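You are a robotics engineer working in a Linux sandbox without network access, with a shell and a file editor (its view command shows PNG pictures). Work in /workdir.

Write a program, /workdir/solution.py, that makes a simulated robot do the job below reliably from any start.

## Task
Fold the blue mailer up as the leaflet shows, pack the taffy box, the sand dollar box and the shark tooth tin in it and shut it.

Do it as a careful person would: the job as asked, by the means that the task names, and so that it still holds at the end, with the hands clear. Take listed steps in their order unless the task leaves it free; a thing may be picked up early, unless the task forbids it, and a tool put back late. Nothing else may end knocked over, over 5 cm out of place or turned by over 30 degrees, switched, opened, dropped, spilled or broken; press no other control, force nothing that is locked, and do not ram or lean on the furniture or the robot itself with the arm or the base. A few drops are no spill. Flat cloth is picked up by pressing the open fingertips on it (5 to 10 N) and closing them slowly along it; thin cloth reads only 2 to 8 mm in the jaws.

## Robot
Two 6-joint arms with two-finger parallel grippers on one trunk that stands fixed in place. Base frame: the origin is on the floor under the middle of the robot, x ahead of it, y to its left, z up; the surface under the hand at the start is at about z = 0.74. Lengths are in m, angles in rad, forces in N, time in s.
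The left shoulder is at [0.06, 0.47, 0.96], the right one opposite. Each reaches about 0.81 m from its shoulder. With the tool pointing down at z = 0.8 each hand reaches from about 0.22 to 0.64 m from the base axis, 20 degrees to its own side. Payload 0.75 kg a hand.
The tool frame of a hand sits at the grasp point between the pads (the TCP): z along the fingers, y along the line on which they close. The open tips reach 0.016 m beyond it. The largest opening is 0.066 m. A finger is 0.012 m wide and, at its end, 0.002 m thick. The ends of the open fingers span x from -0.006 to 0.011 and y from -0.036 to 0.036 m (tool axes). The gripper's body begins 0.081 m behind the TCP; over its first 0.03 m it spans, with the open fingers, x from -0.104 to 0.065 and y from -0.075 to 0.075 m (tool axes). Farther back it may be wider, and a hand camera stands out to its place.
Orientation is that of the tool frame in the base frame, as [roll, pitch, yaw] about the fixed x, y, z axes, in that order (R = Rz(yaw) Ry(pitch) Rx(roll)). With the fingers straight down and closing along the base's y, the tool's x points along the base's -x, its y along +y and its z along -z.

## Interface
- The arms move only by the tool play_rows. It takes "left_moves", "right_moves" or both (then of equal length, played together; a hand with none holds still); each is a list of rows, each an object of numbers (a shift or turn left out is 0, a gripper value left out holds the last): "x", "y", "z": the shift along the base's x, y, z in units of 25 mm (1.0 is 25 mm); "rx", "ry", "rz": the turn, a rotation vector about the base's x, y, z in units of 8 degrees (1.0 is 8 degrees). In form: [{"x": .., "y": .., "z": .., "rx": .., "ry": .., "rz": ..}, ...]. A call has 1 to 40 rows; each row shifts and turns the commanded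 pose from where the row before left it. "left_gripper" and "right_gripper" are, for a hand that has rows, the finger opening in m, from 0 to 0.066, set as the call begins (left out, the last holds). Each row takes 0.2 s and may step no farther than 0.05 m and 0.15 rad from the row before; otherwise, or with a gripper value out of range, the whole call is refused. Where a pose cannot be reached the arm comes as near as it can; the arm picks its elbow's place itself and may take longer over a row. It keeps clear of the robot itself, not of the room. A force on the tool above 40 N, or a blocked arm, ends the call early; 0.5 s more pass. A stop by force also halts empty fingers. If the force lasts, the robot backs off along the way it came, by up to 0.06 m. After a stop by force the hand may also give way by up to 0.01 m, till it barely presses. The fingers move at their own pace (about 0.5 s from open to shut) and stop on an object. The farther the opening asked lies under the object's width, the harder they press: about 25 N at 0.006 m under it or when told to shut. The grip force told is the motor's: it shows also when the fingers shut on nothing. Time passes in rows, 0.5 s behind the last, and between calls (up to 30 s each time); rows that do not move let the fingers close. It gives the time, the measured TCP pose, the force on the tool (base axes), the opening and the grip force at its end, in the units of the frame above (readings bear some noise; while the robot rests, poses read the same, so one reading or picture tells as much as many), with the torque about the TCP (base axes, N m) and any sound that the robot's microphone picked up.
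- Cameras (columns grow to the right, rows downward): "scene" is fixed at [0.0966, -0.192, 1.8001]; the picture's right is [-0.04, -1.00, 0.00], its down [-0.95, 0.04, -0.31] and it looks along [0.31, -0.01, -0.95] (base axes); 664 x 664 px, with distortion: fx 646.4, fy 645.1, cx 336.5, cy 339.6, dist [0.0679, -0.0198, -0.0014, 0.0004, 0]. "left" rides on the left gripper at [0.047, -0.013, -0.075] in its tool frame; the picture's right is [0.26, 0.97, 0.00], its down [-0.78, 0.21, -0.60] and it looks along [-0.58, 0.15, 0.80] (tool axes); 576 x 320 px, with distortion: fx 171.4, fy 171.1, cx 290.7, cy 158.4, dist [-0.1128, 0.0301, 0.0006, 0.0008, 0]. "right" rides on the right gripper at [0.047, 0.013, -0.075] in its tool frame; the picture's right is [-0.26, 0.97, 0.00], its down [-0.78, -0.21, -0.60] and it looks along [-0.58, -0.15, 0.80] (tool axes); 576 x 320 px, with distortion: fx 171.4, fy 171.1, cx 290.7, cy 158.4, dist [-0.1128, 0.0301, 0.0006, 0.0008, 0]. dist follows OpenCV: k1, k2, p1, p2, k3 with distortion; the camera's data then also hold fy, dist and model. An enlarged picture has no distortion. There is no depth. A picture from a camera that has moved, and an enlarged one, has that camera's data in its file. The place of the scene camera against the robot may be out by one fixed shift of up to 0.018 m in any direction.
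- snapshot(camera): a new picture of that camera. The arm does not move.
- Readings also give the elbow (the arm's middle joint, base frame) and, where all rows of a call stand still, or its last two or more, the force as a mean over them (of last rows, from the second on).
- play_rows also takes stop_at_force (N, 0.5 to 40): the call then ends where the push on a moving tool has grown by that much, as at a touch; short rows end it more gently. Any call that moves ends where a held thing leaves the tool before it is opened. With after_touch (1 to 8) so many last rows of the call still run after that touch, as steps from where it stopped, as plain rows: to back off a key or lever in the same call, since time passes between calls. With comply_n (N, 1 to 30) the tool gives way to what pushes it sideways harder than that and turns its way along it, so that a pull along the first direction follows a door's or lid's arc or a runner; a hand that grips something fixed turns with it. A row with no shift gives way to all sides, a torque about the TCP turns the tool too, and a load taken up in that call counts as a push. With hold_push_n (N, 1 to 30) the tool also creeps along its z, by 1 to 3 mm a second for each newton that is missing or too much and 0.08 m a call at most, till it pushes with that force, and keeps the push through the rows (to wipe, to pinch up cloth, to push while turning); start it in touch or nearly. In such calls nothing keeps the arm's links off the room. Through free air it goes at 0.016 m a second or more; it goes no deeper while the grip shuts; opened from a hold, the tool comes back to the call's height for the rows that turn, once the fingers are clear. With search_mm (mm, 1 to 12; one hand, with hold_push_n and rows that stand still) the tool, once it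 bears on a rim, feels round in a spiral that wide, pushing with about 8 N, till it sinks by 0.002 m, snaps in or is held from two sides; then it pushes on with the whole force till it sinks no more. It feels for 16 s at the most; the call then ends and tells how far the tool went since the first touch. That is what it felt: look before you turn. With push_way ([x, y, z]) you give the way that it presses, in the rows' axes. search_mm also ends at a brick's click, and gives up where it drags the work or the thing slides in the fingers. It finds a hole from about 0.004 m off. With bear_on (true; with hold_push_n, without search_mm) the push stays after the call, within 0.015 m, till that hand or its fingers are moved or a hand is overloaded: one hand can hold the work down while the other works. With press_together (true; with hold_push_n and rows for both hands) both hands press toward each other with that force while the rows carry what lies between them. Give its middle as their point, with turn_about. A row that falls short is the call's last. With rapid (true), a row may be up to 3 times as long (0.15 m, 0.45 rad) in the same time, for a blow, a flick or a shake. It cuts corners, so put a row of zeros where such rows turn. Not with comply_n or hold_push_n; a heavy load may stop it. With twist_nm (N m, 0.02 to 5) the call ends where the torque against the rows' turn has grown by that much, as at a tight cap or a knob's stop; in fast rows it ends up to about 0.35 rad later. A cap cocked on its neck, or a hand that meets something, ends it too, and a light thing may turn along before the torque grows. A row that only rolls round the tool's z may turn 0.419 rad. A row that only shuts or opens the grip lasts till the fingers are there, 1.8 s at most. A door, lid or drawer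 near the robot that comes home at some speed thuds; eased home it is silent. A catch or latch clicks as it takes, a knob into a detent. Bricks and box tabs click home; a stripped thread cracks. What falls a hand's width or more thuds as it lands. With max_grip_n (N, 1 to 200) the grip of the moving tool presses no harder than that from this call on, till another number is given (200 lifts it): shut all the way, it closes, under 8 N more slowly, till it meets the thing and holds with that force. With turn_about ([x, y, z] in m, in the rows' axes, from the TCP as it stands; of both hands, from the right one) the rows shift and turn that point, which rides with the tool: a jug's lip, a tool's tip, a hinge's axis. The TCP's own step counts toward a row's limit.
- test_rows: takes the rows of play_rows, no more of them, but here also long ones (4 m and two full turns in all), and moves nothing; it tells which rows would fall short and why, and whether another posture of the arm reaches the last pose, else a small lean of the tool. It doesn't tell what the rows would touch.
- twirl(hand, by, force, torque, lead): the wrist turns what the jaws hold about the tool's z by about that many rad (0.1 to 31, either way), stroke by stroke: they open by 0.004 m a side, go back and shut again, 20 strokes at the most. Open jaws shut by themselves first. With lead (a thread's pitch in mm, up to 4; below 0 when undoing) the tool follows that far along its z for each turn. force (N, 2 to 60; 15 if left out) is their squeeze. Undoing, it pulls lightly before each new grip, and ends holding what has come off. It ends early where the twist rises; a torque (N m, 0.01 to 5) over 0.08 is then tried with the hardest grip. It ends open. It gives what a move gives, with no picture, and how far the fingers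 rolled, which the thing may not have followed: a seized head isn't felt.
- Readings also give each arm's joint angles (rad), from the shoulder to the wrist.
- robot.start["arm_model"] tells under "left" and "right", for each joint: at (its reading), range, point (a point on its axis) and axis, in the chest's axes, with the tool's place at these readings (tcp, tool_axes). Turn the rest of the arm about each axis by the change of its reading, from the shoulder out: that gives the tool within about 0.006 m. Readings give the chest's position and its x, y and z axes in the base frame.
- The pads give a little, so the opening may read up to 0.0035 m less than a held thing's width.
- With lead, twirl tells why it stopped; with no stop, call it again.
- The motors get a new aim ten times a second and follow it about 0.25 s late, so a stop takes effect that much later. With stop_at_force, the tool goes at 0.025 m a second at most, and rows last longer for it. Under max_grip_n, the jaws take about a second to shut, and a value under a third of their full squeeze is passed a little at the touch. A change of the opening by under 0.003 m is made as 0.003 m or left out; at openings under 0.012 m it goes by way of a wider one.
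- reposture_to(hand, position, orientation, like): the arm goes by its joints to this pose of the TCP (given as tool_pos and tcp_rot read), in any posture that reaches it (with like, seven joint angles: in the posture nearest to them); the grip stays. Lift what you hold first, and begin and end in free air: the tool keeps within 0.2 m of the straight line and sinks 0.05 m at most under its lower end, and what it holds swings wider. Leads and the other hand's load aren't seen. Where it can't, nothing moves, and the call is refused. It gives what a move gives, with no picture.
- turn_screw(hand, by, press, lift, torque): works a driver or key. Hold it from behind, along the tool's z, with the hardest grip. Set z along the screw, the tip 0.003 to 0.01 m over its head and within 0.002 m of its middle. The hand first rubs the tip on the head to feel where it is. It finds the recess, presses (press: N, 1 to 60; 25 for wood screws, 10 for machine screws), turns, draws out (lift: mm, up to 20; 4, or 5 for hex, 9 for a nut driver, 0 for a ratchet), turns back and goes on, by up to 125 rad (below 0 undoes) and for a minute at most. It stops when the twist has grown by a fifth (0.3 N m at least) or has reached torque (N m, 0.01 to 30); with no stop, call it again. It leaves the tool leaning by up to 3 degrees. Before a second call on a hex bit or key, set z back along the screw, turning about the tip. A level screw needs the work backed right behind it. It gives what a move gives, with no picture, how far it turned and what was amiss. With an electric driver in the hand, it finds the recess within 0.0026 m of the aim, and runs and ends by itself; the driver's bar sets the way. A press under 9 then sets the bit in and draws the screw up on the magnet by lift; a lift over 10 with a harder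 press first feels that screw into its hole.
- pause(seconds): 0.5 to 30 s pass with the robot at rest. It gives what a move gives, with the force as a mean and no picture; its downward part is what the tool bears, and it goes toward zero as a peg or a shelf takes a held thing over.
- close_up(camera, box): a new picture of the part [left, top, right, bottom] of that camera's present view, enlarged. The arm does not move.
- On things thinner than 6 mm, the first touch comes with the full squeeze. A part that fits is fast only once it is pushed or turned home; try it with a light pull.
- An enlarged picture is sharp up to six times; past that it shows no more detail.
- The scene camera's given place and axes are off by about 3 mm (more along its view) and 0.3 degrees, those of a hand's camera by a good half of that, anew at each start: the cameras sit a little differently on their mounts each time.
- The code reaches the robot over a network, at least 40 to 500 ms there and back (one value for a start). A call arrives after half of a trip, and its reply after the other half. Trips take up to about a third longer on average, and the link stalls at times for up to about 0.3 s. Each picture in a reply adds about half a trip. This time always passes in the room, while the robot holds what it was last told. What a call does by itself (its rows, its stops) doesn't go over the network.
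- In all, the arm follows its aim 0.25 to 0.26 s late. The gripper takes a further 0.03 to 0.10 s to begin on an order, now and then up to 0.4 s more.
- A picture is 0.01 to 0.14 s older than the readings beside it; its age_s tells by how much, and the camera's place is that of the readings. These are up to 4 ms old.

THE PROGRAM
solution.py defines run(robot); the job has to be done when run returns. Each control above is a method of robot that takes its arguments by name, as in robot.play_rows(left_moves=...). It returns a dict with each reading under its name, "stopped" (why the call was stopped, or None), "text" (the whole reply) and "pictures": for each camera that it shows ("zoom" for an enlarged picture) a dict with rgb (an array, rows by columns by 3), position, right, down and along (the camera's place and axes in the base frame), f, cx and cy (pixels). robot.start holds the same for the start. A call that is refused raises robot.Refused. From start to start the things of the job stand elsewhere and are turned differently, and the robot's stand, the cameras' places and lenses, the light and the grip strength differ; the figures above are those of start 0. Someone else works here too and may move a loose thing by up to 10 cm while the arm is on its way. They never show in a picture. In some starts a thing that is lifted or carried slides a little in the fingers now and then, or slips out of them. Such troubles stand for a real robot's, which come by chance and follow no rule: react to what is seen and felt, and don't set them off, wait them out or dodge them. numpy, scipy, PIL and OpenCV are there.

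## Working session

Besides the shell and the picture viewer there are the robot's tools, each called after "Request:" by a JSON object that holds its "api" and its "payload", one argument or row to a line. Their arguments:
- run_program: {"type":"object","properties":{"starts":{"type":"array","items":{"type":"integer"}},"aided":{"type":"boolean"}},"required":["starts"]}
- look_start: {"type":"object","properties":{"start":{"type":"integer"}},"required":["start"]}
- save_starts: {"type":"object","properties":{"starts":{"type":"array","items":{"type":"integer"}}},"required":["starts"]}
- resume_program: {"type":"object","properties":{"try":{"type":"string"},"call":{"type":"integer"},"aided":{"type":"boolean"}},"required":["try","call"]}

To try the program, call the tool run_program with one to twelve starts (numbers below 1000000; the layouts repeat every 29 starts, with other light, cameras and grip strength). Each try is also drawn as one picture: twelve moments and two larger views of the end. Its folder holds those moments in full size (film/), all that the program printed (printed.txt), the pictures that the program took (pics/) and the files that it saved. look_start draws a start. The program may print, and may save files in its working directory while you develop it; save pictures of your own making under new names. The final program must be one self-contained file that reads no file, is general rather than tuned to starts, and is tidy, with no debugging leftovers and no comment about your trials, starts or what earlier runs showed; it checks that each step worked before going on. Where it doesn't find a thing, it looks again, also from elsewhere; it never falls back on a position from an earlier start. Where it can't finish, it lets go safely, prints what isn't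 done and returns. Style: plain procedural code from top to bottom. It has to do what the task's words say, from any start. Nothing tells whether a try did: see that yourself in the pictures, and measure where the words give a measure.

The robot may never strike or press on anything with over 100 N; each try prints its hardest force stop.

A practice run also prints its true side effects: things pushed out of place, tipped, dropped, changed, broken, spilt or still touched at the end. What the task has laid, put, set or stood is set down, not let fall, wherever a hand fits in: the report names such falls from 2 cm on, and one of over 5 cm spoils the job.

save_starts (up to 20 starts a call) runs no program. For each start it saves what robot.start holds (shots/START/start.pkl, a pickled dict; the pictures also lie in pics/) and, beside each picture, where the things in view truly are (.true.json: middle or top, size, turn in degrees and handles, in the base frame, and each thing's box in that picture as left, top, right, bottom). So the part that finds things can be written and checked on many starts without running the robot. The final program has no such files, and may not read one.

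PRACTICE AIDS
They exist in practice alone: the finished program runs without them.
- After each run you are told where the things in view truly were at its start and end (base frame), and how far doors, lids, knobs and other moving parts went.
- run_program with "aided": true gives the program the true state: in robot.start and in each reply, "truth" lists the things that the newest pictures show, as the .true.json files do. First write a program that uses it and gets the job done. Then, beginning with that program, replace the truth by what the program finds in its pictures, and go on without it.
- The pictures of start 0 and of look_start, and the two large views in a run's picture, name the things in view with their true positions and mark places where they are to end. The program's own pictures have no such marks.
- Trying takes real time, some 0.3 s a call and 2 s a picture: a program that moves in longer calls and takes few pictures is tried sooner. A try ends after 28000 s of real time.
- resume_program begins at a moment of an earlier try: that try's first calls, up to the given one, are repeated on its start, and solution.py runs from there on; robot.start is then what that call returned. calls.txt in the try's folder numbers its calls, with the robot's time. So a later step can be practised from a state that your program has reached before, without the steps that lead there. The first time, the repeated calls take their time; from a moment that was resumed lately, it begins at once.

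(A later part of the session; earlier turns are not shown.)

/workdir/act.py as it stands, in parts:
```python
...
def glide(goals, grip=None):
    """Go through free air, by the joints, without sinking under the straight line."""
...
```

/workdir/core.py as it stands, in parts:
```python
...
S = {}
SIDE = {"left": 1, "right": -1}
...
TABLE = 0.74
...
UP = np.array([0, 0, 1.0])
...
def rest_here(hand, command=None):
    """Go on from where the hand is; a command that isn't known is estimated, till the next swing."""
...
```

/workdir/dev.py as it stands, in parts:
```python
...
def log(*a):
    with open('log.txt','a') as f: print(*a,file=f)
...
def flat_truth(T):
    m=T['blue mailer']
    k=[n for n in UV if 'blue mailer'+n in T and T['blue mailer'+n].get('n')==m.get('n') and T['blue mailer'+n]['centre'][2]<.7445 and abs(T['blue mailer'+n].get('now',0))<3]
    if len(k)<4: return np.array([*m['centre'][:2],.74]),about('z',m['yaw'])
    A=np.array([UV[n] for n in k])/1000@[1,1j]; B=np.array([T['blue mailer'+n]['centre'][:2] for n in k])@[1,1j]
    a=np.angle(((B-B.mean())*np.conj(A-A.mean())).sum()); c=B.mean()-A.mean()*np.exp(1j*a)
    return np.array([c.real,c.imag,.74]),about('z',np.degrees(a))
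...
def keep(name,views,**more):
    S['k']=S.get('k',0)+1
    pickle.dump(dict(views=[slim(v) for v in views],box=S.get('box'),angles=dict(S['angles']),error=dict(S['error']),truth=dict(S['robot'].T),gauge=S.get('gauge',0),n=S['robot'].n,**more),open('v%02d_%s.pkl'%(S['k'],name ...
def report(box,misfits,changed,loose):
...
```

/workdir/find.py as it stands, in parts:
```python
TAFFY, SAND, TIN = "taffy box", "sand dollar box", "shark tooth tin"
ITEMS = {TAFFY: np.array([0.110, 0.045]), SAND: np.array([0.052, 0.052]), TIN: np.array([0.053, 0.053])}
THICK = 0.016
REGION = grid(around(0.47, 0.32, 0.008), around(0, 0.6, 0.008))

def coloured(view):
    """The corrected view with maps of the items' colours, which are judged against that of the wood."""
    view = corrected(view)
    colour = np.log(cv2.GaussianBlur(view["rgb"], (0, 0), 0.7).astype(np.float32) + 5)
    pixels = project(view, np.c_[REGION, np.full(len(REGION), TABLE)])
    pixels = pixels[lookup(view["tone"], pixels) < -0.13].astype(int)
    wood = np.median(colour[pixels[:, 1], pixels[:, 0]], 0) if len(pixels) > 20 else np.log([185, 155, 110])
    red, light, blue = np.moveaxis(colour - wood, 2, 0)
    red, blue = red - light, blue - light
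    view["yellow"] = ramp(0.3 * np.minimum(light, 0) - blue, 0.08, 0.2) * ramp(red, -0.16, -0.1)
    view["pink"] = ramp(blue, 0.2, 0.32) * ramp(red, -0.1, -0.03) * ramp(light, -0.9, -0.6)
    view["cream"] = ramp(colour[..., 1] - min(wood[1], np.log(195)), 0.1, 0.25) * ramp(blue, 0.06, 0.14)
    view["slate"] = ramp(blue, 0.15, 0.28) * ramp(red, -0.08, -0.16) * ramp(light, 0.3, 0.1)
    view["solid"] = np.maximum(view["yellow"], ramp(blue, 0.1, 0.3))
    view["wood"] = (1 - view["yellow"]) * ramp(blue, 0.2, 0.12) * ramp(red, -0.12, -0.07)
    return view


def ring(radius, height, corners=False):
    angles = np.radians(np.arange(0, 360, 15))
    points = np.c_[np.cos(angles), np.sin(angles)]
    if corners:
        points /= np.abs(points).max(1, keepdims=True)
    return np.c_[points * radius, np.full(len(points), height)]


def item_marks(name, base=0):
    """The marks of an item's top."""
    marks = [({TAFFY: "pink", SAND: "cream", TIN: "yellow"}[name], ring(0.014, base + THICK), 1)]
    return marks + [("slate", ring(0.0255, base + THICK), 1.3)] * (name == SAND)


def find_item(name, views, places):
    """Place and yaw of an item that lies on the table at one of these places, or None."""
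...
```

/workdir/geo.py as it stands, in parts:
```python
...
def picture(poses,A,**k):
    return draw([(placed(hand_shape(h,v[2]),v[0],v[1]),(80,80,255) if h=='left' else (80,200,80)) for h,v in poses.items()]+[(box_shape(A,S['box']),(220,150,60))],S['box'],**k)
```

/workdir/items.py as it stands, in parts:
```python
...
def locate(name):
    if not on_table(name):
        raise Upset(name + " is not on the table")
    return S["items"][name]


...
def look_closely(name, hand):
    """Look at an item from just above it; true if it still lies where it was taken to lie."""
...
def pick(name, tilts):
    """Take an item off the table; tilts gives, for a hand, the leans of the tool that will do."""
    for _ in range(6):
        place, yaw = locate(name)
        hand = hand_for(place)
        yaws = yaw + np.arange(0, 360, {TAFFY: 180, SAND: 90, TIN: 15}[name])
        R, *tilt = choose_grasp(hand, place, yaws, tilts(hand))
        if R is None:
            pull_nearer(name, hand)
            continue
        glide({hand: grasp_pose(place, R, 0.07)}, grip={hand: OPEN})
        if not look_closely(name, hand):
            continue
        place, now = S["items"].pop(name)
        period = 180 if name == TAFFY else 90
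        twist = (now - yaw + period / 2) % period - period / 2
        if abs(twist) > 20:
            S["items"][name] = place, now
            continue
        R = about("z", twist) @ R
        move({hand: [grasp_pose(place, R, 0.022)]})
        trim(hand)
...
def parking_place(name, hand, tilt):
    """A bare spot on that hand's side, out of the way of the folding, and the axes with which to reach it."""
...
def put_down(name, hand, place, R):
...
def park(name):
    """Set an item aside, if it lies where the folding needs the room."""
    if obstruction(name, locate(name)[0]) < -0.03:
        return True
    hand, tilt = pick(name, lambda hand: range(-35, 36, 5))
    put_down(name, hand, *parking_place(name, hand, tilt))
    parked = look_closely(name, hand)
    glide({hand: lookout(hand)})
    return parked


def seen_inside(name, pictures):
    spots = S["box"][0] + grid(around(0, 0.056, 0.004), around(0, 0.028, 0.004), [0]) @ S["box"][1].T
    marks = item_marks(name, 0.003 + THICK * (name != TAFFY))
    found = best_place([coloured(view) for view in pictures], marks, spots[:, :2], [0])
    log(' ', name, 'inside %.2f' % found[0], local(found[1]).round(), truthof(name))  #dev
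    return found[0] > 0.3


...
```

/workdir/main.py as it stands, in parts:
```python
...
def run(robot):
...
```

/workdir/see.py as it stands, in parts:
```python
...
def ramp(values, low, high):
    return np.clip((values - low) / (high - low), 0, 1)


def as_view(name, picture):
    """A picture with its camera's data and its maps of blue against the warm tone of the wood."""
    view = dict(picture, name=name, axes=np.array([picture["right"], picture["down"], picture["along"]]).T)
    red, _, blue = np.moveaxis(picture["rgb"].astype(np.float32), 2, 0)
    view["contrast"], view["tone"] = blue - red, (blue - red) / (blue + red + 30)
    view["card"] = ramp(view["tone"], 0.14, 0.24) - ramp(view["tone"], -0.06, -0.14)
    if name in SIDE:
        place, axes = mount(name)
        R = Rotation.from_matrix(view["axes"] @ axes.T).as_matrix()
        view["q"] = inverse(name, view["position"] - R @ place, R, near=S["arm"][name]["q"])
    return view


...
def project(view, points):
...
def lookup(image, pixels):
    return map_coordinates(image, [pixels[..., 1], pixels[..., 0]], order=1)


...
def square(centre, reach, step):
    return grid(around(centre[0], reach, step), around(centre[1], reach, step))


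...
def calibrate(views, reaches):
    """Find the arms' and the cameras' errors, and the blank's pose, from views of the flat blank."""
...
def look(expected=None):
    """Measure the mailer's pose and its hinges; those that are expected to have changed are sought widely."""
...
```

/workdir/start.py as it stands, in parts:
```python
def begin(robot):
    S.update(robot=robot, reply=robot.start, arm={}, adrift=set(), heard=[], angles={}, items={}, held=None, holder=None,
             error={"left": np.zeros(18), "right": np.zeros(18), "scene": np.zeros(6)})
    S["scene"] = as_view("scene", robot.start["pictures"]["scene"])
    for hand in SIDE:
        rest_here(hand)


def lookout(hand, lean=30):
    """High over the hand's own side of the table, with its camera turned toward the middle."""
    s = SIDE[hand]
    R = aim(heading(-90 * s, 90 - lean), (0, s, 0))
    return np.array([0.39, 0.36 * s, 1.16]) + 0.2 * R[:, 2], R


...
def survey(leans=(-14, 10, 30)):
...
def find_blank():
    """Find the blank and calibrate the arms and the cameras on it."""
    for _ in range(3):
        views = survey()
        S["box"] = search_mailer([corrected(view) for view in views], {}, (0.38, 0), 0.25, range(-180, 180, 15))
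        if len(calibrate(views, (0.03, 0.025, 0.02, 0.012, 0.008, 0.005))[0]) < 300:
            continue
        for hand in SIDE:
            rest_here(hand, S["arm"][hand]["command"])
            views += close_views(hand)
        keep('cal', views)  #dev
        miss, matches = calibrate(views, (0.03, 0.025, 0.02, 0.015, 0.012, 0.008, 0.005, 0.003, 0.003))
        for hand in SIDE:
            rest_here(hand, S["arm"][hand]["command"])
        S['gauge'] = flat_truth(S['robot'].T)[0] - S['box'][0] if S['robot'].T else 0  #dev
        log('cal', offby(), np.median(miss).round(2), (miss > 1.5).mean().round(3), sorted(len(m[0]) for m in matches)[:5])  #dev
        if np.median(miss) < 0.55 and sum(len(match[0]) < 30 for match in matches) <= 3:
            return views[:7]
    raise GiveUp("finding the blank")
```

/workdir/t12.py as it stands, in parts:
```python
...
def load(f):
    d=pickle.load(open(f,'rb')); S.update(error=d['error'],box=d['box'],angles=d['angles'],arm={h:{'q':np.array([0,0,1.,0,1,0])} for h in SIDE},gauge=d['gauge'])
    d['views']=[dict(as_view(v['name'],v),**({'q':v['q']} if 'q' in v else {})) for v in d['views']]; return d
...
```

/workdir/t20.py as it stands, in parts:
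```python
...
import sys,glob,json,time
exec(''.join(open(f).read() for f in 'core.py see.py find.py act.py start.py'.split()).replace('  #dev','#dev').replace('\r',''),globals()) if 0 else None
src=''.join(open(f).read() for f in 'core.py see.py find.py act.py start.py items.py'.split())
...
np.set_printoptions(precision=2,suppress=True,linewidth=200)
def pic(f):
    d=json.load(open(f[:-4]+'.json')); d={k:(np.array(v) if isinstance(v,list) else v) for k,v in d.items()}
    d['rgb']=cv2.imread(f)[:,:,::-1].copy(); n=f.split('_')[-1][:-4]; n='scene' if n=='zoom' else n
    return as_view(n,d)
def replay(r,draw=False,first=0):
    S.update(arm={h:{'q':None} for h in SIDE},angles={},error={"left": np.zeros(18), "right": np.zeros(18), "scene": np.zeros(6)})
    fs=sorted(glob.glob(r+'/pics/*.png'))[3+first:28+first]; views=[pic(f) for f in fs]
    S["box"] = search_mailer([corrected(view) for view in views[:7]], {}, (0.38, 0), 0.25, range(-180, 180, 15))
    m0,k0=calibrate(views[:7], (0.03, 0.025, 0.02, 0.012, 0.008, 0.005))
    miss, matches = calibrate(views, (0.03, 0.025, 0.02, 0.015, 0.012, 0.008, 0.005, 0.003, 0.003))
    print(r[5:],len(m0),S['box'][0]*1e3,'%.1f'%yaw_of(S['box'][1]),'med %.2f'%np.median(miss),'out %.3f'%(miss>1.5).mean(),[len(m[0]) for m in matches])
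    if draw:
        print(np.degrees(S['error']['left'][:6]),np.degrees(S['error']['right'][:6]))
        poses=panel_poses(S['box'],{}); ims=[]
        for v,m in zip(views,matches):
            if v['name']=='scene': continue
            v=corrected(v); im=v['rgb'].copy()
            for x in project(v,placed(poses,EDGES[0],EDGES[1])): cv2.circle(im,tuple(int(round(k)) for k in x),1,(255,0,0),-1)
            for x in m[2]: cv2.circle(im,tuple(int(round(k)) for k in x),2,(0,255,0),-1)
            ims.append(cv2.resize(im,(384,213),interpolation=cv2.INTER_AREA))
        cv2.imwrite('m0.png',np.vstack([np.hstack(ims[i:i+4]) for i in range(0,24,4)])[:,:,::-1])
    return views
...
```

```bash
cd /workdir && python3 - <<'EOF'
def sub(f,a,b):
    s=open(f).read(); assert s.count(a)==1,(f,a,s.count(a)); open(f,'w').write(s.replace(a,b))
sub('see.py','''    red, _, blue = np.moveaxis(picture["rgb"].astype(np.float32), 2, 0)
    view["contrast"]''','''    red, _, blue = np.moveaxis(picture["rgb"] * np.float32(S["balance"].get(name, 1)), 2, 0)
    view["contrast"]''')
sub('find.py','''def coloured(view):''','''def white_balance(view):
    """The gains that take a camera's colour cast out, so that the table's wood has its usual tone."""
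    pixels = project(view, np.c_[REGION, np.full(len(REGION), TABLE)])
    red, blue = (lookup(view["rgb"][..., k].astype(float), pixels) for k in (0, 2))
    wood = (red - blue > 25) & (red < 250)
    gain = np.sqrt(np.median(blue[wood] / red[wood]) / 0.59) if wood.sum() > 100 else 1
    return gain, 1, 1 / gain


def coloured(view):''')
sub('start.py','''    S.update(robot=robot, reply=robot.start, arm={}, adrift=set(), heard=[], angles={}, items={}, held=None, holder=None,
             error={"left": np.zeros(18), "right": np.zeros(18), "scene": np.zeros(6)})
    S["scene"] = as_view("scene", robot.start["pictures"]["scene"])
    for hand in SIDE:
        rest_here(hand)
''','''    S.update(robot=robot, reply=robot.start, arm={}, adrift=set(), heard=[], angles={}, items={}, held=None, holder=None,
             balance={}, error={"left": np.zeros(18), "right": np.zeros(18), "scene": np.zeros(6)})
    for hand in SIDE:
        rest_here(hand)
    views = {name: as_view(name, robot.start["pictures"][name]) for name in ("scene", *SIDE)}
    S.update(scene=views["scene"], balance={name: white_balance(view) for name, view in views.items()})
''')
sub('t20.py','''    S.update(arm={h:{'q':None} for h in SIDE},angles={},error={"left": np.zeros(18), "right": np.zeros(18), "scene": np.zeros(6)})
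''','''    S.update(balance={},arm={h:{'q':None} for h in SIDE},angles={},error={"left": np.zeros(18), "right": np.zeros(18), "scene": np.zeros(6)})
    S['balance']={c:white_balance(pic(r+'/pics/000_%s.png'%c)) for c in ('left','right','scene')}
''')
sub('t20.py','''d['rgb']=cv2.imread(f)[:,:,::-1].copy();''','''d['rgb']=SPOIL(cv2.imread(f)[:,:,::-1].copy());''')
sub('t20.py','def pic(f):','SPOIL=lambda x:x\ndef pic(f):')
EOF
cat > t24.py <<'EOF'
from t20 import *
import pickle
S.update(balance={},arm={h:{'q':None} for h in SIDE},angles={},error={"left": np.zeros(18), "right": np.zeros(18), "scene": np.zeros(6)})
rows=pickle.load(open('col.pkl','rb')); out=[]
tone=lambda a:(a[2]-a[0])/(a[2]+a[0]+30)
for r in rows:
    g=np.array(white_balance(pic('shots/%s/pics/000_%s.png'%r[:2]))); out.append((tone(r[2]*g),tone(r[3]*g),g[0]))
out=np.array(out)
for c in ('left','right','scene'):
    k=[r[1]==c for r in rows]; print(c,*[np.nanpercentile(out[k,i],[0,5,50,95,100]) for i in range(3)])
EOF
python3 t24.py; python3 t20.py runs/059_start1035 runs/059_start1038; cat t18.py t19.py; head -20 t12.py
```

```text
left [0.27 0.27 0.29 0.3  0.3 ] [-0.24 -0.24 -0.24 -0.23 -0.22] [0.86 0.96 1.01 1.07 1.11]
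right [0.26 0.28 0.29 0.3  0.31] [-0.25 -0.24 -0.24 -0.23 -0.22] [0.9  0.95 1.01 1.05 1.09]
scene [0.25 0.28 0.3  0.31 0.31] [-0.25 -0.24 -0.23 -0.23 -0.2 ] [0.91 0.95 1.   1.05 1.09]
059_start1035 1308 [305.21   6.72 740.  ] -77.5 med 0.23 out 0.017 [181, 186, 177, 158, 187, 192, 222, 139, 83, 106, 95, 127, 94, 98, 113, 90, 79, 115, 153, 141, 120, 96, 140, 84, 76]
059_start1038 1257 [358.85 164.57 740.  ] -76.5 med 0.25 out 0.013 [164, 140, 180, 209, 133, 202, 225, 79, 106, 87, 87, 90, 129, 130, 83, 95, 149, 91, 138, 63, 165, 30, 54, 31, 119]
# item close looks: t18.py [-d] files ; prints the scores of both stages
from t12 import *
import t12
G=vars(t12); files=[f for f in sys.argv[1:] if f!='-d']; ims=[]
N={'sand':SAND,'taff':TAFFY,'shar':TIN}
bp=best_place
for f in files:
    d=load(f); name=N[f.split('_')[-1][:4]]; t=d['truth'][name]; sc=[]
    def spy(*a): r=bp(*a); sc.append(r[0]); return r
    G['best_place']=spy
    place=np.array(t['centre'])-d['gauge']; place[2]=TABLE; v=coloured(d['views'][0])
    found=find_item(name,[v],square(place,0.12,0.006))
    marks=item_marks(name)+[("wood",ring(np.linalg.norm(ITEMS[name]/2)+0.01,THICK/2),1.1)]
    at_true=[max((lookup(v[k],project(v,np.r_[p,TABLE]+pts))*w).mean() for p in square(place,.006,.003)) for k,pts,w in marks]
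    if '-d' in sys.argv or not found or min(sc[0],3*sc[-1])<.55 or np.linalg.norm(found[0]-place)>.006: print(f[5:],np.round(sc,2),np.round(at_true,2),found and ((found[0]-place)[:2]*1e3).round())
    if '-d' in sys.argv: ims.append(np.hstack([v['rgb'],np.dstack([v['cream'],v['wood'],v['slate']])*255]).astype(np.uint8))
if ims: cv2.imwrite('m0.png',np.vstack(ims)[:,:,::-1])
# seen_inside scores after each packing step
from t12 import *
import re
for r in sys.argv[1:]:
    L=open(r+'/log.txt').read().split('\n'); out=[]
    for i,l in enumerate(L):
        if l.startswith('CKPT packing') or l.startswith('CKPT folding the right wing'):
            k=int([x for x in L[:i] if 'LOOK' in x][-1].split()[1]); d=load(r+'/v%02d_look.pkl'%k)
            V=[coloured(v) for v in d['views']]; spots=S["box"][0]+grid(around(0,0.056,0.004),around(0,0.028,0.004),[0])@S["box"][1].T
            sc=lambda n,m: best_place(V,item_marks(n,0.003+THICK*(n!=TAFFY))[:m],spots[:,:2],[0])[0]
            out.append('%.1f %.1f/%.1f %.1f'%(sc(TAFFY,1),sc(SAND,1),sc(SAND,2),sc(TIN,1)))
    print(r[5:].ljust(14),' | '.join(out))
# montage of saved looks with the model drawn: t12.py out.png size files...
import sys,glob,pickle
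for f in ('core.py','dev.py','see.py','find.py','act.py'): exec(open(f).read())
def load(f):
    d=pickle.load(open(f,'rb')); S.update(error=d['error'],box=d['box'],angles=d['angles'],arm={h:{'q':np.array([0,0,1.,0,1,0])} for h in SIDE},gauge=d['gauge'])
    d['views']=[dict(as_view(v['name'],v),**({'q':v['q']} if 'q' in v else {})) for v in d['views']]; return d
if __name__=='__main__':
    size=float(sys.argv[1]); rows=[]
    for f in sys.argv[2:]:
        d=load(f); row=[]
        for v in d['views'][:3]:
            v=corrected(v); P=S['box'][0]+.04*UP; q=project(v,P); h=size/2*v['f']/np.linalg.norm(P-v['position']); k=130/h
            row.append(cv2.warpAffine(v['rgb'],np.array([[k,0,130-k*q[0]],[0,k,130-k*q[1]]]),(260,260),flags=cv2.INTER_CUBIC))
        rows.append(np.hstack(row))
    if len(rows)%2: rows.append(rows[0]*0)
    cv2.imwrite('m0.png',np.vstack([np.hstack(rows[i:i+2]) for i in range(0,len(rows),2)])[:,:,::-1])
```

```bash
cd /workdir && cat > t25.py <<'EOF'
# vision under spoiled pictures: t25.py mode run...
import sys,glob,pickle,json,types,re
for f in ('core.py','dev.py','see.py','find.py','act.py','start.py','items.py'): exec(open(f).read())
rng=np.random.default_rng(0)
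def spoil(x,mode):
    x=x.astype(np.float32)
    g={'dark':(.62,)*3,'bright':(1.45,)*3,'warm':(1.2,.98,.84),'cool':(.86,1,1.17),'green':(.93,1.08,.93),'pink':(1.05,.9,1.05)}.get(mode,1)
    x=x*np.float32(g)
    if mode=='blur': x=cv2.GaussianBlur(x,(0,0),1.1)
    if mode in('noise','dark'): x=x+rng.normal(0,5 if mode=='noise' else 2.5,x.shape)
    return np.clip(x,0,255).round().astype(np.uint8)
def load(f,mode):
    d=pickle.load(open(f,'rb')); S.update(error=d['error'],box=d['box'],angles=dict(d['angles']),gauge=d['gauge'])
    d['views']=[dict(as_view(v['name'],dict(v,rgb=spoil(v['rgb'],mode))),**({'q':v['q']} if 'q' in v else {})) for v in d['views']]; return d
N={'sand':SAND,'taff':TAFFY,'shar':TIN}
for mode in sys.argv[1].split(','):
  for r in sys.argv[2:]:
    S.update(balance={},arm={h:{'q':np.array([0,0,1.,0,1,0])} for h in SIDE}); B={}
    for c in ('left','right','scene'):
        d=json.load(open(r+'/pics/000_%s.json'%c)); d={k:(np.array(v) if isinstance(v,list) else v) for k,v in d.items()}
        d['rgb']=spoil(cv2.imread(r+'/pics/000_%s.png'%c)[:,:,::-1],mode); B[c]=white_balance(as_view(c,d))
    S['balance']=B; bad=[]; out=[]; log=lambda *a:out.append(' '.join(map(str,a))); wait=lambda s:0; keep=lambda *a,**k:0; n=0
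    L=open(r+'/log.txt').read().split('\n'); ins={}
    for i,l in enumerate(L):
        if l.startswith('CKPT packing'): ins[int([x for x in L[:i] if 'LOOK' in x][-1].split()[1])]=N[l.split()[3][:4]]
    for f in sorted(glob.glob(r+'/v*.pkl')):
        kind=f.split('_')[-1][:-4]; k=int(f.split('/')[-1][1:].split('_')[0]); d=load(f,mode); S['robot']=types.SimpleNamespace(T=d['truth'],n=d['n']); S['k']=k
        if kind=='cal':
            miss,m=calibrate(d['views'],(0.03, 0.025, 0.02, 0.015, 0.012, 0.008, 0.005, 0.003, 0.003)); c,M=flat_truth(d['truth']); S['gauge']=c-S['box'][0]
            bad.append('cal %.2f %d'%(np.median(miss),len(miss))); V=[coloured(v) for v in d['views'][:7]]
            for name in ITEMS:
                fo=find_item(name,V,REGION); t=d['truth'].get(name)
                if t and (not fo or np.hypot(*(np.array(t['centre'])-S['gauge']-fo[0])[:2])>.012): bad.append('survey %s %s'%(name[:4],fo and ((np.array(t['centre'])-S['gauge']-fo[0])[:2]*1e3).round()))
        elif kind=='look':
            if k%3 and k not in ins: continue
            it=iter(d['views']); hand_view=lambda h:next(it); scene_view=lambda *a:next(it); out.clear(); look(d['expected']); n+=1
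            if 'FAIL' in out[0]: bad.append(out[0][7:100])
            if k in ins and not seen_inside(ins[k],d['views']): bad.append(out[-1][:32])
        else:
            name=N[kind]; t=d['truth'][name]; place=np.array(t['centre'])-d['gauge']; place[2]=TABLE
            fo=find_item(name,[coloured(d['views'][0])],square(place,0.12,0.006))
            if not fo or np.linalg.norm(fo[0]-place)>.007: bad.append('close %d %s %s'%(k,kind,fo and ((fo[0]-place)[:2]*1e3).round()))
    print(mode,r[14:],n,' | '.join(bad),flush=True)
EOF
(OMP_NUM_THREADS=1 python3 t25.py none,dark,bright,blur runs/058_start1016 runs/058_start1029 runs/058_start1034 > o1.txt 2>&1 &  OMP_NUM_THREADS=1 python3 t25.py warm,cool,green,pink,noise runs/058_start1016 runs/058_start1029 runs/058_start1034 > o2.txt 2>&1; wait); cat o1.txt o2.txt
```

```text
none 1016 21 cal 0.24 3155
none 1029 20 cal 0.27 3141 | close 5 sand [8. 0.] | close 6 taff [  6. -13.] | close 7 taff [33.  2.] | close 47 sand [8. 1.]
none 1034 20 cal 0.27 3426
dark 1016 21 cal 0.35 3124
dark 1029 20 cal 0.39 3109 | close 5 sand [8. 0.] | close 6 taff [  6. -12.] | close 7 taff [36.  2.] | close 47 sand [8. 1.]
dark 1034 20 cal 0.35 3393
bright 1016 21 cal 0.27 3036 | close 4 sand None
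bright 1029 20 cal 0.28 3155 | survey taff None | close 3 shar [17.  0.] | close 5 sand [8. 0.] | close 6 taff None | close 7 taff None | close 47 sand [8. 1.] | close 50 shar None
bright 1034 20 cal 0.31 3320 | survey shar None
blur 1016 21 cal 0.24 3083
blur 1029 20 cal 0.28 3076 | close 5 sand [8. 0.] | close 6 taff [  6. -13.] | close 7 taff [33.  1.] | close 47 sand [8. 1.]
blur 1034 20 cal 0.26 3352
warm 1016 21 cal 0.24 3160 | close 2 shar None | close 53 shar None
warm 1029 20 cal 0.27 3142 | close 5 sand [8. 0.] | close 6 taff [ 3. -8.] | close 7 taff None | close 43 taff [14.  1.] | close 47 sand [8. 1.]
warm 1034 20 cal 0.27 3426 | close 6 taff [ 42. -15.]
cool 1016 21 cal 0.24 3153 | close 5 sand None
cool 1029 20 cal 0.27 3143 | close 5 sand [8. 0.] | close 6 taff [  6. -13.] | close 7 taff [33.  1.] | close 47 sand [8. 1.]
cool 1034 20 cal 0.26 3404
green 1016 21 cal 0.24 3156
green 1029 20 cal 0.27 3135 | close 5 sand [8. 0.] | close 6 taff [  6. -13.] | close 7 taff [35.  2.] | close 47 sand [8. 1.]
green 1034 20 cal 0.27 3422
pink 1016 21 cal 0.24 3155
pink 1029 20 cal 0.27 3142 | close 5 sand [8. 0.] | close 6 taff [  6. -13.] | close 7 taff [33.  1.] | close 47 sand [8. 1.]
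pink 1034 20 cal 0.27 3428
noise 1016 21 cal 0.38 3147
noise 1029 20 cal 0.44 3127 | close 5 sand [8. 0.] | close 6 taff [  6. -13.] | close 7 taff [33.  1.] | close 47 sand [8. 1.]
noise 1034 20 cal 0.38 3424
```

```bash
cd /workdir && cat > t26.py <<'EOF'
# t26.py mode:run:k ... shows close looks
import sys
args=sys.argv[1:]; sys.argv=['x','']; src=open('t25.py').read(); exec(src[:src.index('for mode in sys.argv')])
ims=[]; bp=best_place
for a in args:
    mode,r,k=a.split(':'); r=glob.glob('runs/05[58]_start'+r)[0]; f=glob.glob(r+'/v%02d_*.pkl'%int(k))[0]
    S.update(balance={},arm={h:{'q':np.array([0,0,1.,0,1,0])} for h in SIDE}); B={}
    for c in ('left','right','scene'):
        d=json.load(open(r+'/pics/000_%s.json'%c)); d={k:(np.array(v) if isinstance(v,list) else v) for k,v in d.items()}
        d['rgb']=spoil(cv2.imread(r+'/pics/000_%s.png'%c)[:,:,::-1],mode); B[c]=white_balance(as_view(c,d))
    S['balance']=B; d=load(f,mode); name=N[f.split('_')[-1][:4]]; t=d['truth'][name]; sc=[]
    def best_place(*a): r=bp(*a); sc.append(r[0]); return r
    place=np.array(t['centre'])-d['gauge']; place[2]=TABLE; v=coloured(d['views'][0]); found=find_item(name,[v],square(place,0.12,0.006))
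    marks=item_marks(name)+[("wood",ring(np.linalg.norm(ITEMS[name]/2)+0.01,THICK/2),1.1)]
    at_true=[max((lookup(v[k],project(v,np.r_[p,TABLE]+pts))*w).mean() for p in square(place,.006,.003)) for k,pts,w in marks]
    px=project(v,place+THICK*UP).astype(int); q=project(v,place+(0,.07,0)).astype(int).clip(0,(575,319))
    print(a,name[:4],np.round(sc,2),np.round(at_true,2),found and ((found[0]-place)[:2]*1e3).round(),'item',np.median(v['rgb'][max(0,px[1]-8):px[1]+8,px[0]-8:px[0]+8].reshape(-1,3),0),'beside',v['rgb'][q[1],q[0]])
    im=np.hstack([v['rgb'],np.dstack([v[marks[0][0]],v['wood'],v['solid']])*255]).astype(np.uint8); ims.append(cv2.resize(im,None,fx=.6,fy=.6,interpolation=cv2.INTER_AREA))
if len(ims)%2: ims.append(ims[0]*0)
cv2.imwrite('m0.png',np.vstack([np.hstack(ims[i:i+2]) for i in range(0,len(ims),2)])[:,:,::-1])
EOF
python3 t26.py bright:1016:4 bright:1029:3 bright:1029:6 bright:1029:50 warm:1016:2 warm:1029:7 warm:1034:6 cool:1016:5 none:1029:7 none:1029:5
```

```text
bright:1016:4 sand [0.05] [1.   0.22 0.96] None item [255. 255. 255.] beside [255 225 160]
bright:1029:3 shar [0.54 0.17 0.11] [0.74 1.1 ] [17.  0.] item [255. 237.  44.] beside [242 200 129]
bright:1029:6 taff [0.2] [0.49 0.82] None item [255. 255. 255.] beside [223 183 133]
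bright:1029:50 shar [0.39 0.14 0.07 0.03] [0.63 1.1 ] None item [255. 251.  44.] beside [255 216 142]
warm:1016:2 shar [0.49 0.1  0.06 0.05] [0.65 1.1 ] None item [255. 197.  46.] beside [106  72  45]
warm:1029:7 taff [0.36 0.15 0.07 0.11] [0.76 0.69] None item [255.  196.5 178. ] beside [247 171 100]
warm:1034:6 taff [0.38 0.12 0.09 0.3  0.12 0.11] [0.69 1.05] [ 42. -15.] item [255. 202. 189.] beside [245 168 106]
cool:1016:5 sand [0.16] [0.41 0.94 0.96] None item [219. 254. 255.] beside [186 178 144]
none:1029:7 taff [0.77 0.28 0.14] [1.   0.69] [33.  2.] item [254.  200.5 212. ] beside [206 174 119]
none:1029:5 sand [1.   0.61 0.47] [1.   1.18 1.1 ] [8. 0.] item [250.  242.5 209. ] beside [196 164 108]
```

View /workdir/m0.png

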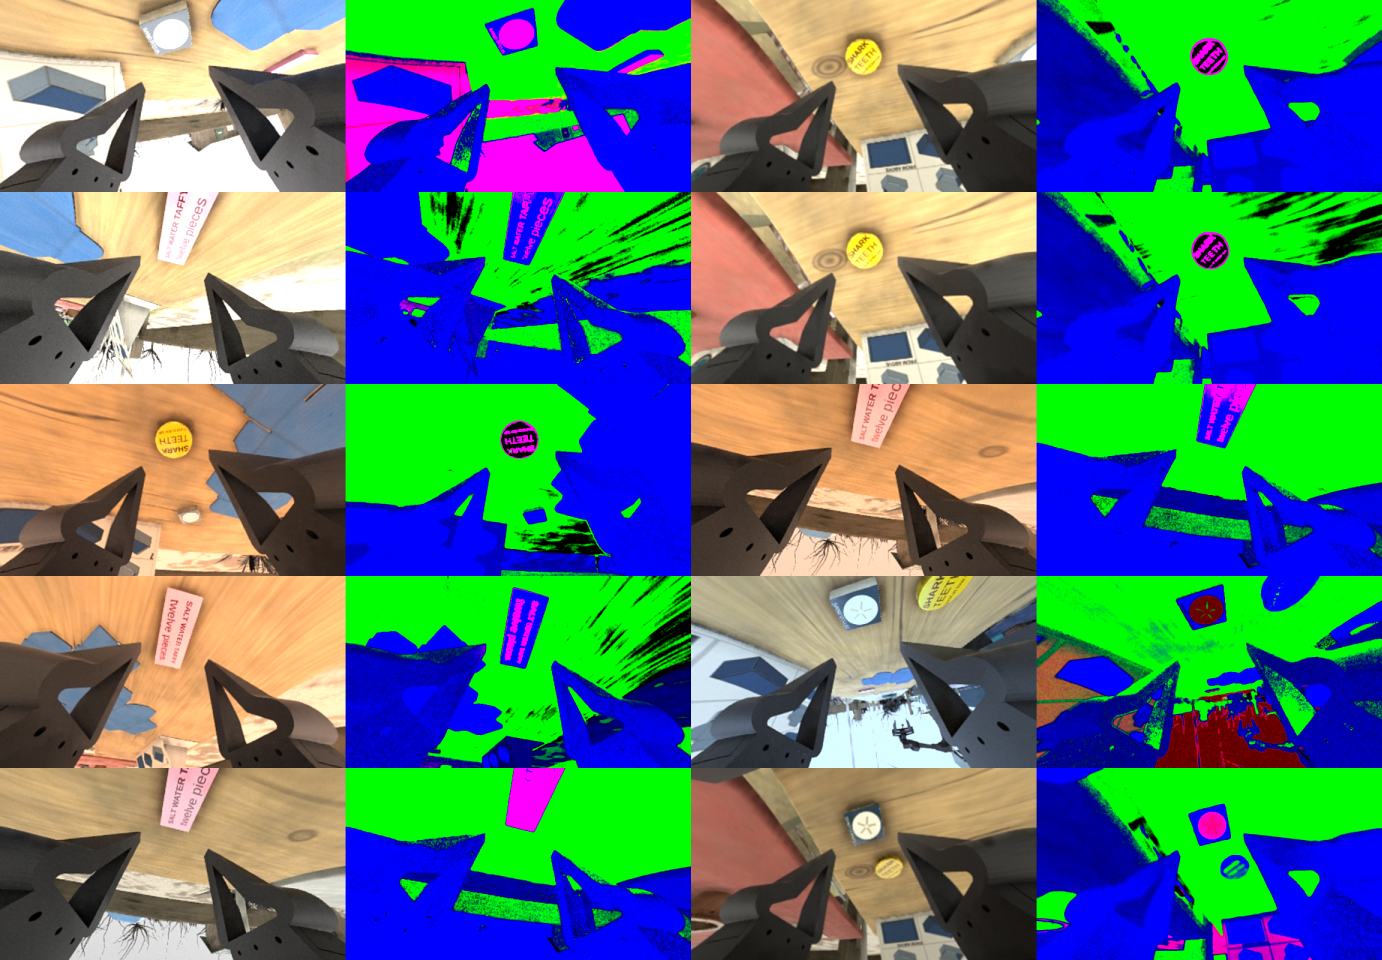

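```bash
cd /workdir && python3 - <<'EOF'
def sub(f,a,b):
    s=open(f).read(); assert s.count(a)==1,(f,a,s.count(a)); open(f,'w').write(s.replace(a,b))
sub('find.py','''    red, blue = red - light, blue - light
''','''    glare = ramp(colour, np.log(245), np.log(256))
    red, blue = red - light + 0.15 * glare[..., 0], blue - light + 0.15 * glare[..., 2]
''')
sub('items.py','''    for _ in range(6):
        place, yaw = locate(name)
''','''    unseen = np.full(3, np.inf)
    for _ in range(6):
        place, yaw = locate(name)
''')
sub('items.py','''        if not look_closely(name, hand):
            continue
        place, now''','''        if np.linalg.norm(place - unseen) > 0.006 and not look_closely(name, hand):
            unseen = place if S["items"][name] is None else unseen
            continue
        place, now''')
sub('items.py','''    put_down(name, hand, *parking_place(name, hand, tilt))
    parked = look_closely(name, hand)
    glide({hand: lookout(hand)})
    return parked
''','''    place, R = parking_place(name, hand, tilt)
    put_down(name, hand, place, R)
    look_closely(name, hand)
    glide({hand: lookout(hand)})
    return np.linalg.norm(locate(name)[0] - place) < 0.04
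''')
sub('t25.py',"if k%3 and k not in ins: continue","if k not in ins: continue")
sub('t25.py',"'bright':(1.45,)*3,","'bright':(1.45,)*3,'light':(1.25,)*3,")
sub('t25.py',"np.linalg.norm(fo[0]-place)>.007","np.linalg.norm(fo[0]-place)>.009")
EOF
(OMP_NUM_THREADS=1 python3 t25.py bright,light,dark runs/058_start1016 runs/058_start1029 runs/058_start1034 runs/058_start1021 runs/058_start1040 > o1.txt 2>&1 &  OMP_NUM_THREADS=1 python3 t25.py warm,cool,none runs/058_start1016 runs/058_start1029 runs/058_start1034 runs/058_start1021 runs/058_start1040 > o2.txt 2>&1; wait); cat o1.txt o2.txt
```

```text
bright 1016 3 cal 0.27 3036 | close 4 sand None
bright 1029 3 cal 0.28 3155 | close 6 taff [  7. -14.] | close 7 taff [33.  1.]
bright 1034 3 cal 0.31 3320 | survey shar None
bright 1021 3 cal 0.25 651 | survey sand [114. -91.]
bright 1040 3 cal 0.24 2618 | survey sand [ -34. -427.]
light 1016 3 cal 0.25 3154
light 1029 3 cal 0.27 3150 | close 6 taff [  6. -12.] | close 7 taff [33.  1.]
light 1034 3 cal 0.27 3432
light 1021 3 cal 0.27 2754
light 1040 3 cal 0.22 2877
dark 1016 3 cal 0.35 3124
dark 1029 3 cal 0.39 3109 | close 6 taff [  6. -12.] | close 7 taff [36.  2.]
dark 1034 3 cal 0.35 3393
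dark 1021 3 cal 0.34 2948 | close 4 sand None | close 5 sand None
dark 1040 3 cal 0.29 2889
warm 1016 3 cal 0.24 3160
warm 1029 3 cal 0.27 3142 | close 6 taff [  6. -12.] | close 7 taff [33.  1.]
warm 1034 3 cal 0.27 3426
warm 1021 3 cal 0.16 188 | survey sand [-12.   3.]
warm 1040 3 cal 0.22 2898
cool 1016 3 cal 0.24 3153
cool 1029 3 cal 0.27 3143 | close 6 taff [  6. -13.] | close 7 taff [33.  1.]
cool 1034 3 cal 0.26 3404
cool 1021 3 cal 0.26 2980
cool 1040 3 cal 0.21 2903
none 1016 3 cal 0.24 3155
none 1029 3 cal 0.27 3141 | close 6 taff [  6. -13.] | close 7 taff [33.  2.]
none 1034 3 cal 0.27 3426
none 1021 3 cal 0.26 2985
none 1040 3 cal 0.22 2912
```

```bash
cd /workdir && python3 - <<'EOF'
def sub(f,a,b):
    s=open(f).read(); assert s.count(a)==1,(f,a,s.count(a)); open(f,'w').write(s.replace(a,b))
s=open('find.py').read(); a=s.index('def white_balance'); b=s.index('def coloured')
open('find.py','w').write(s[:a]+'''def white_balance(views):
    """The gains that take a camera's colour cast out, so that the blank has its usual blue in these views."""
    spots = np.c_[REGION, np.full(len(REGION), TABLE)]
    red, blue = np.hstack([[lookup(view["rgb"][..., k], project(view, spots)) + 1.0 for k in (0, 2)] for view in views])
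    card = blue > 1.1 * red + 15
    gain = np.sqrt(np.median(blue[card] / red[card]) / 2) if card.sum() > 100 else 1
    return gain, 1, 1 / gain


'''+s[b:])
sub('start.py','''    for hand in SIDE:
        rest_here(hand)
    views = {name: as_view(name, robot.start["pictures"][name]) for name in ("scene", *SIDE)}
    S.update(scene=views["scene"], balance={name: white_balance(view) for name, view in views.items()})
''','''    S["scene"] = as_view("scene", robot.start["pictures"]["scene"])
    for hand in SIDE:
        rest_here(hand)
''')
sub('start.py','''        views = survey()
''','''        views = survey()
        S["balance"] = {name: white_balance([view for view in views if view["name"] == name]) for name in S["error"]}
        views = [as_view(view["name"], view) for view in views]
''')
sub('t20.py','''    S['balance']={c:white_balance(pic(r+'/pics/000_%s.png'%c)) for c in ('left','right','scene')}
''','')
sub('t20.py','''views=[pic(f) for f in fs]
''','''views=[pic(f) for f in fs]
    S['balance']={c:white_balance([v for v in views[:7] if v['name']==c]) for c in S['error']}; views=[as_view(v['name'],v) for v in views]; print(np.array([b[0] for b in S['balance'].values()]),end=' ')
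''')
for t in ('t25.py','t26.py'):
    s=open(t).read(); a=s.index("    for c in ('left','right','scene'):\n        d=json"); b=s.index("    S['balance']=B")
    open(t,'w').write(s[:a]+"    V=load(glob.glob(r+'/v*_cal.pkl')[0],mode)['views'][:7]; B={c:white_balance([v for v in V if v['name']==c]) for c in S['error']}\n"+s[b:])
EOF
(OMP_NUM_THREADS=1 python3 t25.py bright,light,dark runs/058_start1016 runs/058_start1034 runs/058_start1021 runs/058_start1040 > o1.txt 2>&1 &  OMP_NUM_THREADS=1 python3 t25.py warm,cool,none runs/058_start1016 runs/058_start1034 runs/058_start1021 runs/058_start1040 > o2.txt 2>&1; wait); cat o1.txt o2.txt; python3 t20.py runs/059_start1035 runs/059_start1038;  python3 t26.py dark:1021:4 dark:1021:5 none:1021:4 none:1021:5
```

```text
bright 1016 3 cal 0.25 2480
bright 1034 3 cal 0.27 2785 | survey shar None
bright 1021 3 cal 0.30 1453 | survey taff [ 54. 481.] | close 2 shar None | close 3 shar None | close 54 shar None
bright 1040 3 cal 0.22 2124 | survey taff [ 65. 596.]
light 1016 3 cal 0.25 3123
light 1034 3 cal 0.26 3414
light 1021 3 cal 0.26 2520
light 1040 3 cal 0.22 2784
dark 1016 3 cal 0.34 3115
dark 1034 3 cal 0.35 3391
dark 1021 3 cal 0.35 2930 | close 4 sand None | close 5 sand None
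dark 1040 3 cal 0.31 2851
warm 1016 3 cal 0.24 3148
warm 1034 3 cal 0.26 3410
warm 1021 3 cal 0.27 2849 | survey taff [-5. 14.]
warm 1040 3 cal 0.22 2860
cool 1016 3 cal 0.24 3116
cool 1034 3 cal 0.26 3386
cool 1021 3 cal 0.24 2931
cool 1040 3 cal 0.21 1346 | survey taff None | close 6 taff None | close 7 taff None | close 42 taff None
none 1016 3 cal 0.24 3148
none 1034 3 cal 0.26 3409
none 1021 3 cal 0.26 2970
none 1040 3 cal 0.21 2886
[0.85 0.99 1.  ] 059_start1035 1314 [305.21   6.71 740.  ] -77.5 med 0.23 out 0.015 [181, 187, 177, 157, 187, 192, 226, 140, 83, 105, 95, 127, 94, 98, 112, 90, 79, 115, 153, 141, 121, 96, 140, 84, 76]
[0.99 0.98 1.01] 059_start1038 1252 [358.85 164.57 740.  ] -76.5 med 0.24 out 0.017 [163, 138, 180, 202, 134, 197, 226, 79, 106, 87, 87, 90, 129, 130, 83, 95, 148, 88, 138, 62, 167, 30, 55, 31, 119]
dark:1021:4 sand [0.03] [0.2  0.98 1.1 ] None item [157. 156. 147.] beside [123 105  77]
dark:1021:5 sand [0.03] [0.19 0.96 1.1 ] None item [157. 156. 147.] beside [129 110  82]
none:1021:4 sand [0.94 0.77 0.46] [0.99 0.98 1.1 ] [-2. -1.] item [255. 255. 238.] beside [198 172 124]
none:1021:5 sand [0.9  0.73 0.4 ] [0.99 0.96 1.1 ] [-2.  0.] item [255. 255. 237.] beside [200 174 126]
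```

View /workdir/m0.png

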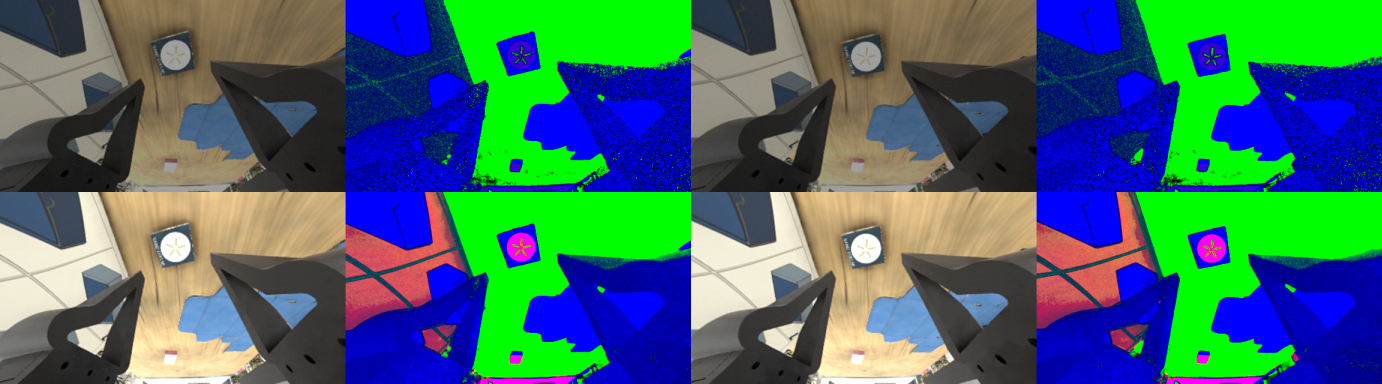

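```bash
cd /workdir && python3 - <<'EOF'
def sub(f,a,b):
    s=open(f).read(); assert s.count(a)==1,(f,a,s.count(a)); open(f,'w').write(s.replace(a,b))
sub('find.py','''    card = blue > 1.1 * red + 15
''','''    card = blue - red > max(10, 0.6 * np.percentile(blue - red, 99.5))
''')
EOF
(OMP_NUM_THREADS=1 python3 t25.py cool runs/058_start1016 runs/058_start1034 runs/058_start1021 runs/058_start1040 runs/058_start1023 > o1.txt 2>&1 &  OMP_NUM_THREADS=1 python3 t25.py warm runs/058_start1016 runs/058_start1034 runs/058_start1021 runs/058_start1040 runs/058_start1023 > o2.txt 2>&1; wait); cat o1.txt o2.txt; python3 t20.py runs/059_start1035 runs/059_start1038
sed -i 's/^    d=pickle.load(open(f,.rb.)); S.update(error=d\[.error.\],box=d\[.box.\],angles=d\[.angles.\],arm/    d=pickle.load(open(f,"rb")); S.update(balance=d.get("balance",{}),error=d["error"],box=d["box"],angles=d["angles"],arm/' t12.py; sed -i "s/pickle.dump(dict(views=\[slim(v) for v in views\],/pickle.dump(dict(balance=S['balance'],views=[slim(v) for v in views],/" dev.py; grep -c balance t12.py dev.py
```

```text
cool 1016 3 cal 0.24 3150
cool 1034 3 cal 0.26 3411
cool 1021 3 cal 0.25 2972
cool 1040 3 cal 0.21 2894
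cool 1023 3 cal 0.24 3484
warm 1016 3 cal 0.24 3148
warm 1034 3 cal 0.27 3415
warm 1021 3 cal 0.27 2851 | survey taff [-5. 14.]
warm 1040 3 cal 0.22 2865
warm 1023 3 cal 0.24 3489
[0.85 0.99 1.  ] 059_start1035 1315 [305.22   6.71 740.  ] -77.5 med 0.23 out 0.015 [181, 187, 177, 158, 187, 192, 226, 140, 83, 105, 95, 127, 94, 98, 112, 90, 79, 115, 154, 141, 121, 96, 140, 84, 76]
[1.   0.98 1.01] 059_start1038 1254 [358.84 164.57 740.  ] -76.5 med 0.25 out 0.016 [163, 138, 180, 203, 134, 198, 226, 79, 106, 87, 87, 90, 129, 130, 83, 95, 147, 90, 138, 62, 167, 30, 54, 31, 119]
t12.py:1
dev.py:1
```

```bash
cd /workdir && (OMP_NUM_THREADS=1 timeout 560 python3 t25.py none runs/055_start* > o1.txt 2>&1 &  OMP_NUM_THREADS=1 timeout 560 python3 t25.py none runs/058_start* > o2.txt 2>&1; wait); cat o1.txt o2.txt
```

```text
none 10 3 cal 0.21 2977
none 12 3 cal 0.25 3090
none 15 3 cal 0.25 3382
none 18 3 cal 0.24 3223
none 2 3 cal 0.23 3273
none 21 3 cal 0.25 2819
none 24 3 cal 0.26 3499
none 25 0 cal 0.24 2876
none 3 3 cal 0.27 3198
none 5 3 cal 0.25 2920
none 1016 3 cal 0.24 3153
none 1019 3 cal 0.25 3396
none 1021 3 cal 0.26 2970
none 1022 3 cal 0.27 3481
none 1023 3 cal 0.24 3481
none 1026 3 cal 0.25 3468
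none 1028 0 cal 0.25 3352
none 1029 3 cal 0.27 3143 | close 6 taff [  6. -13.] | close 7 taff [33.  2.]
none 1031 3 cal 0.24 3447
none 1032 0 cal 0.25 3382
none 1034 3 cal 0.26 3412
none 1040 3 cal 0.21 2892
```

```bash
cd /workdir && python3 - <<'EOF'
from t20 import *
V=replay('runs/059_start1035'); V=[coloured(v) for v in V[:7]]
for n in ITEMS: print(n,find_item(n,V,REGION),find_item(n,V[0:6:2],REGION))
EOF
./B; python3 dry.py 25 | tail -1; ./F; cp solution.py old/final_2.py
```

```text
[0.85 0.99 1.  ] 059_start1035 1315 [305.22   6.71 740.  ] -77.5 med 0.23 out 0.015 [181, 187, 177, 158, 187, 192, 226, 140, 83, 105, 95, 127, 94, 98, 112, 90, 79, 115, 154, 141, 121, 96, 140, 84, 76]
taffy box (array([0.47, 0.25, 0.74]), np.int64(134)) (array([0.47, 0.25, 0.74]), np.int64(134))
sand dollar box (array([ 0.55, -0.23,  0.74]), np.int64(76)) None
shark tooth tin (array([ 0.44, -0.26,  0.74]), np.int64(0)) None
dry: calls 305 looks 44 time 969
unused ['run'] dups []
undefined set()
1470 lines; long: []
```

View /workdir/runs/059_start1057/film.png

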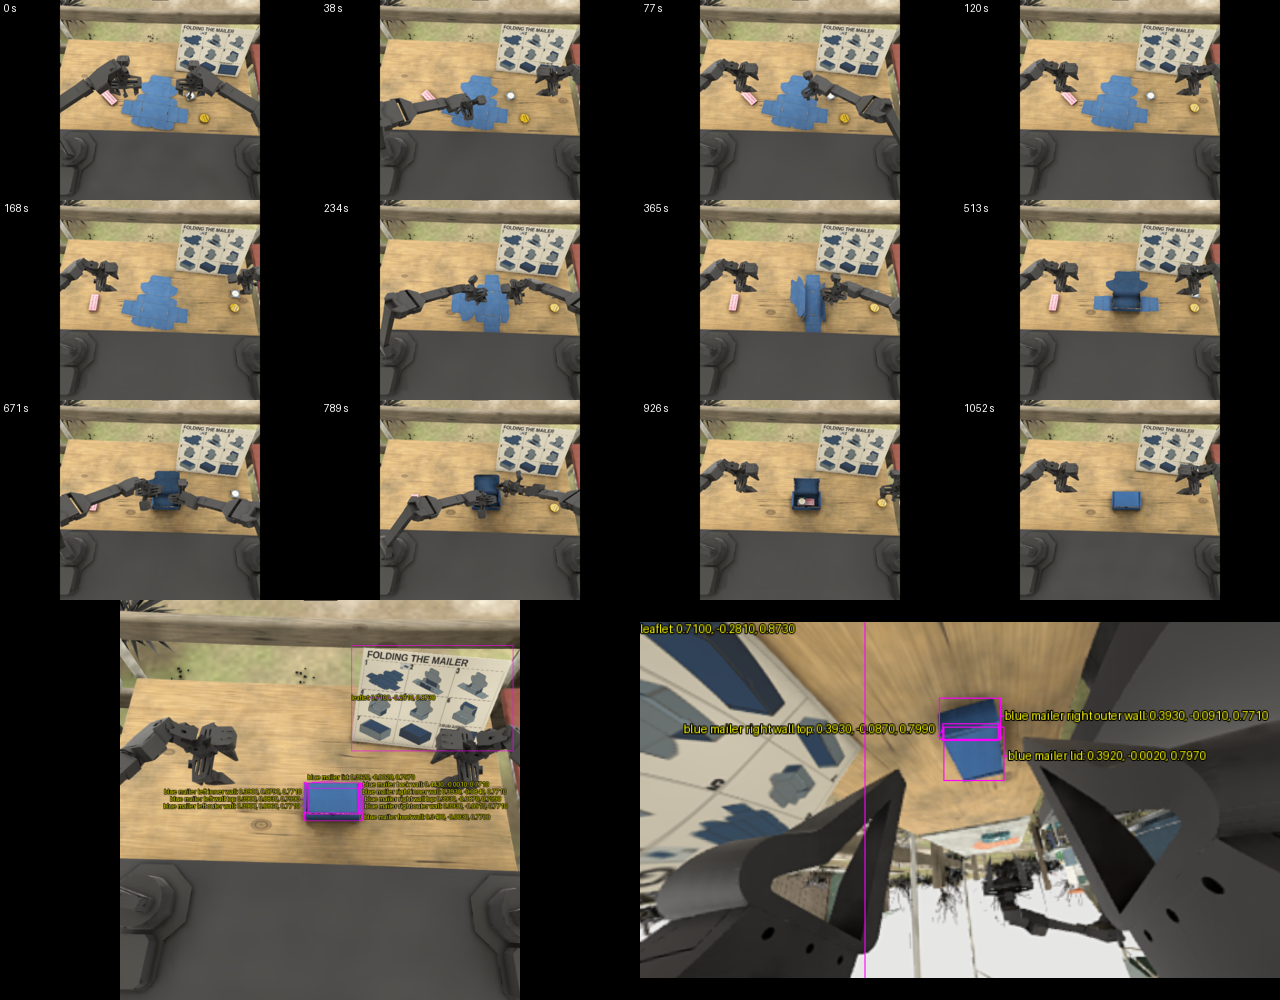

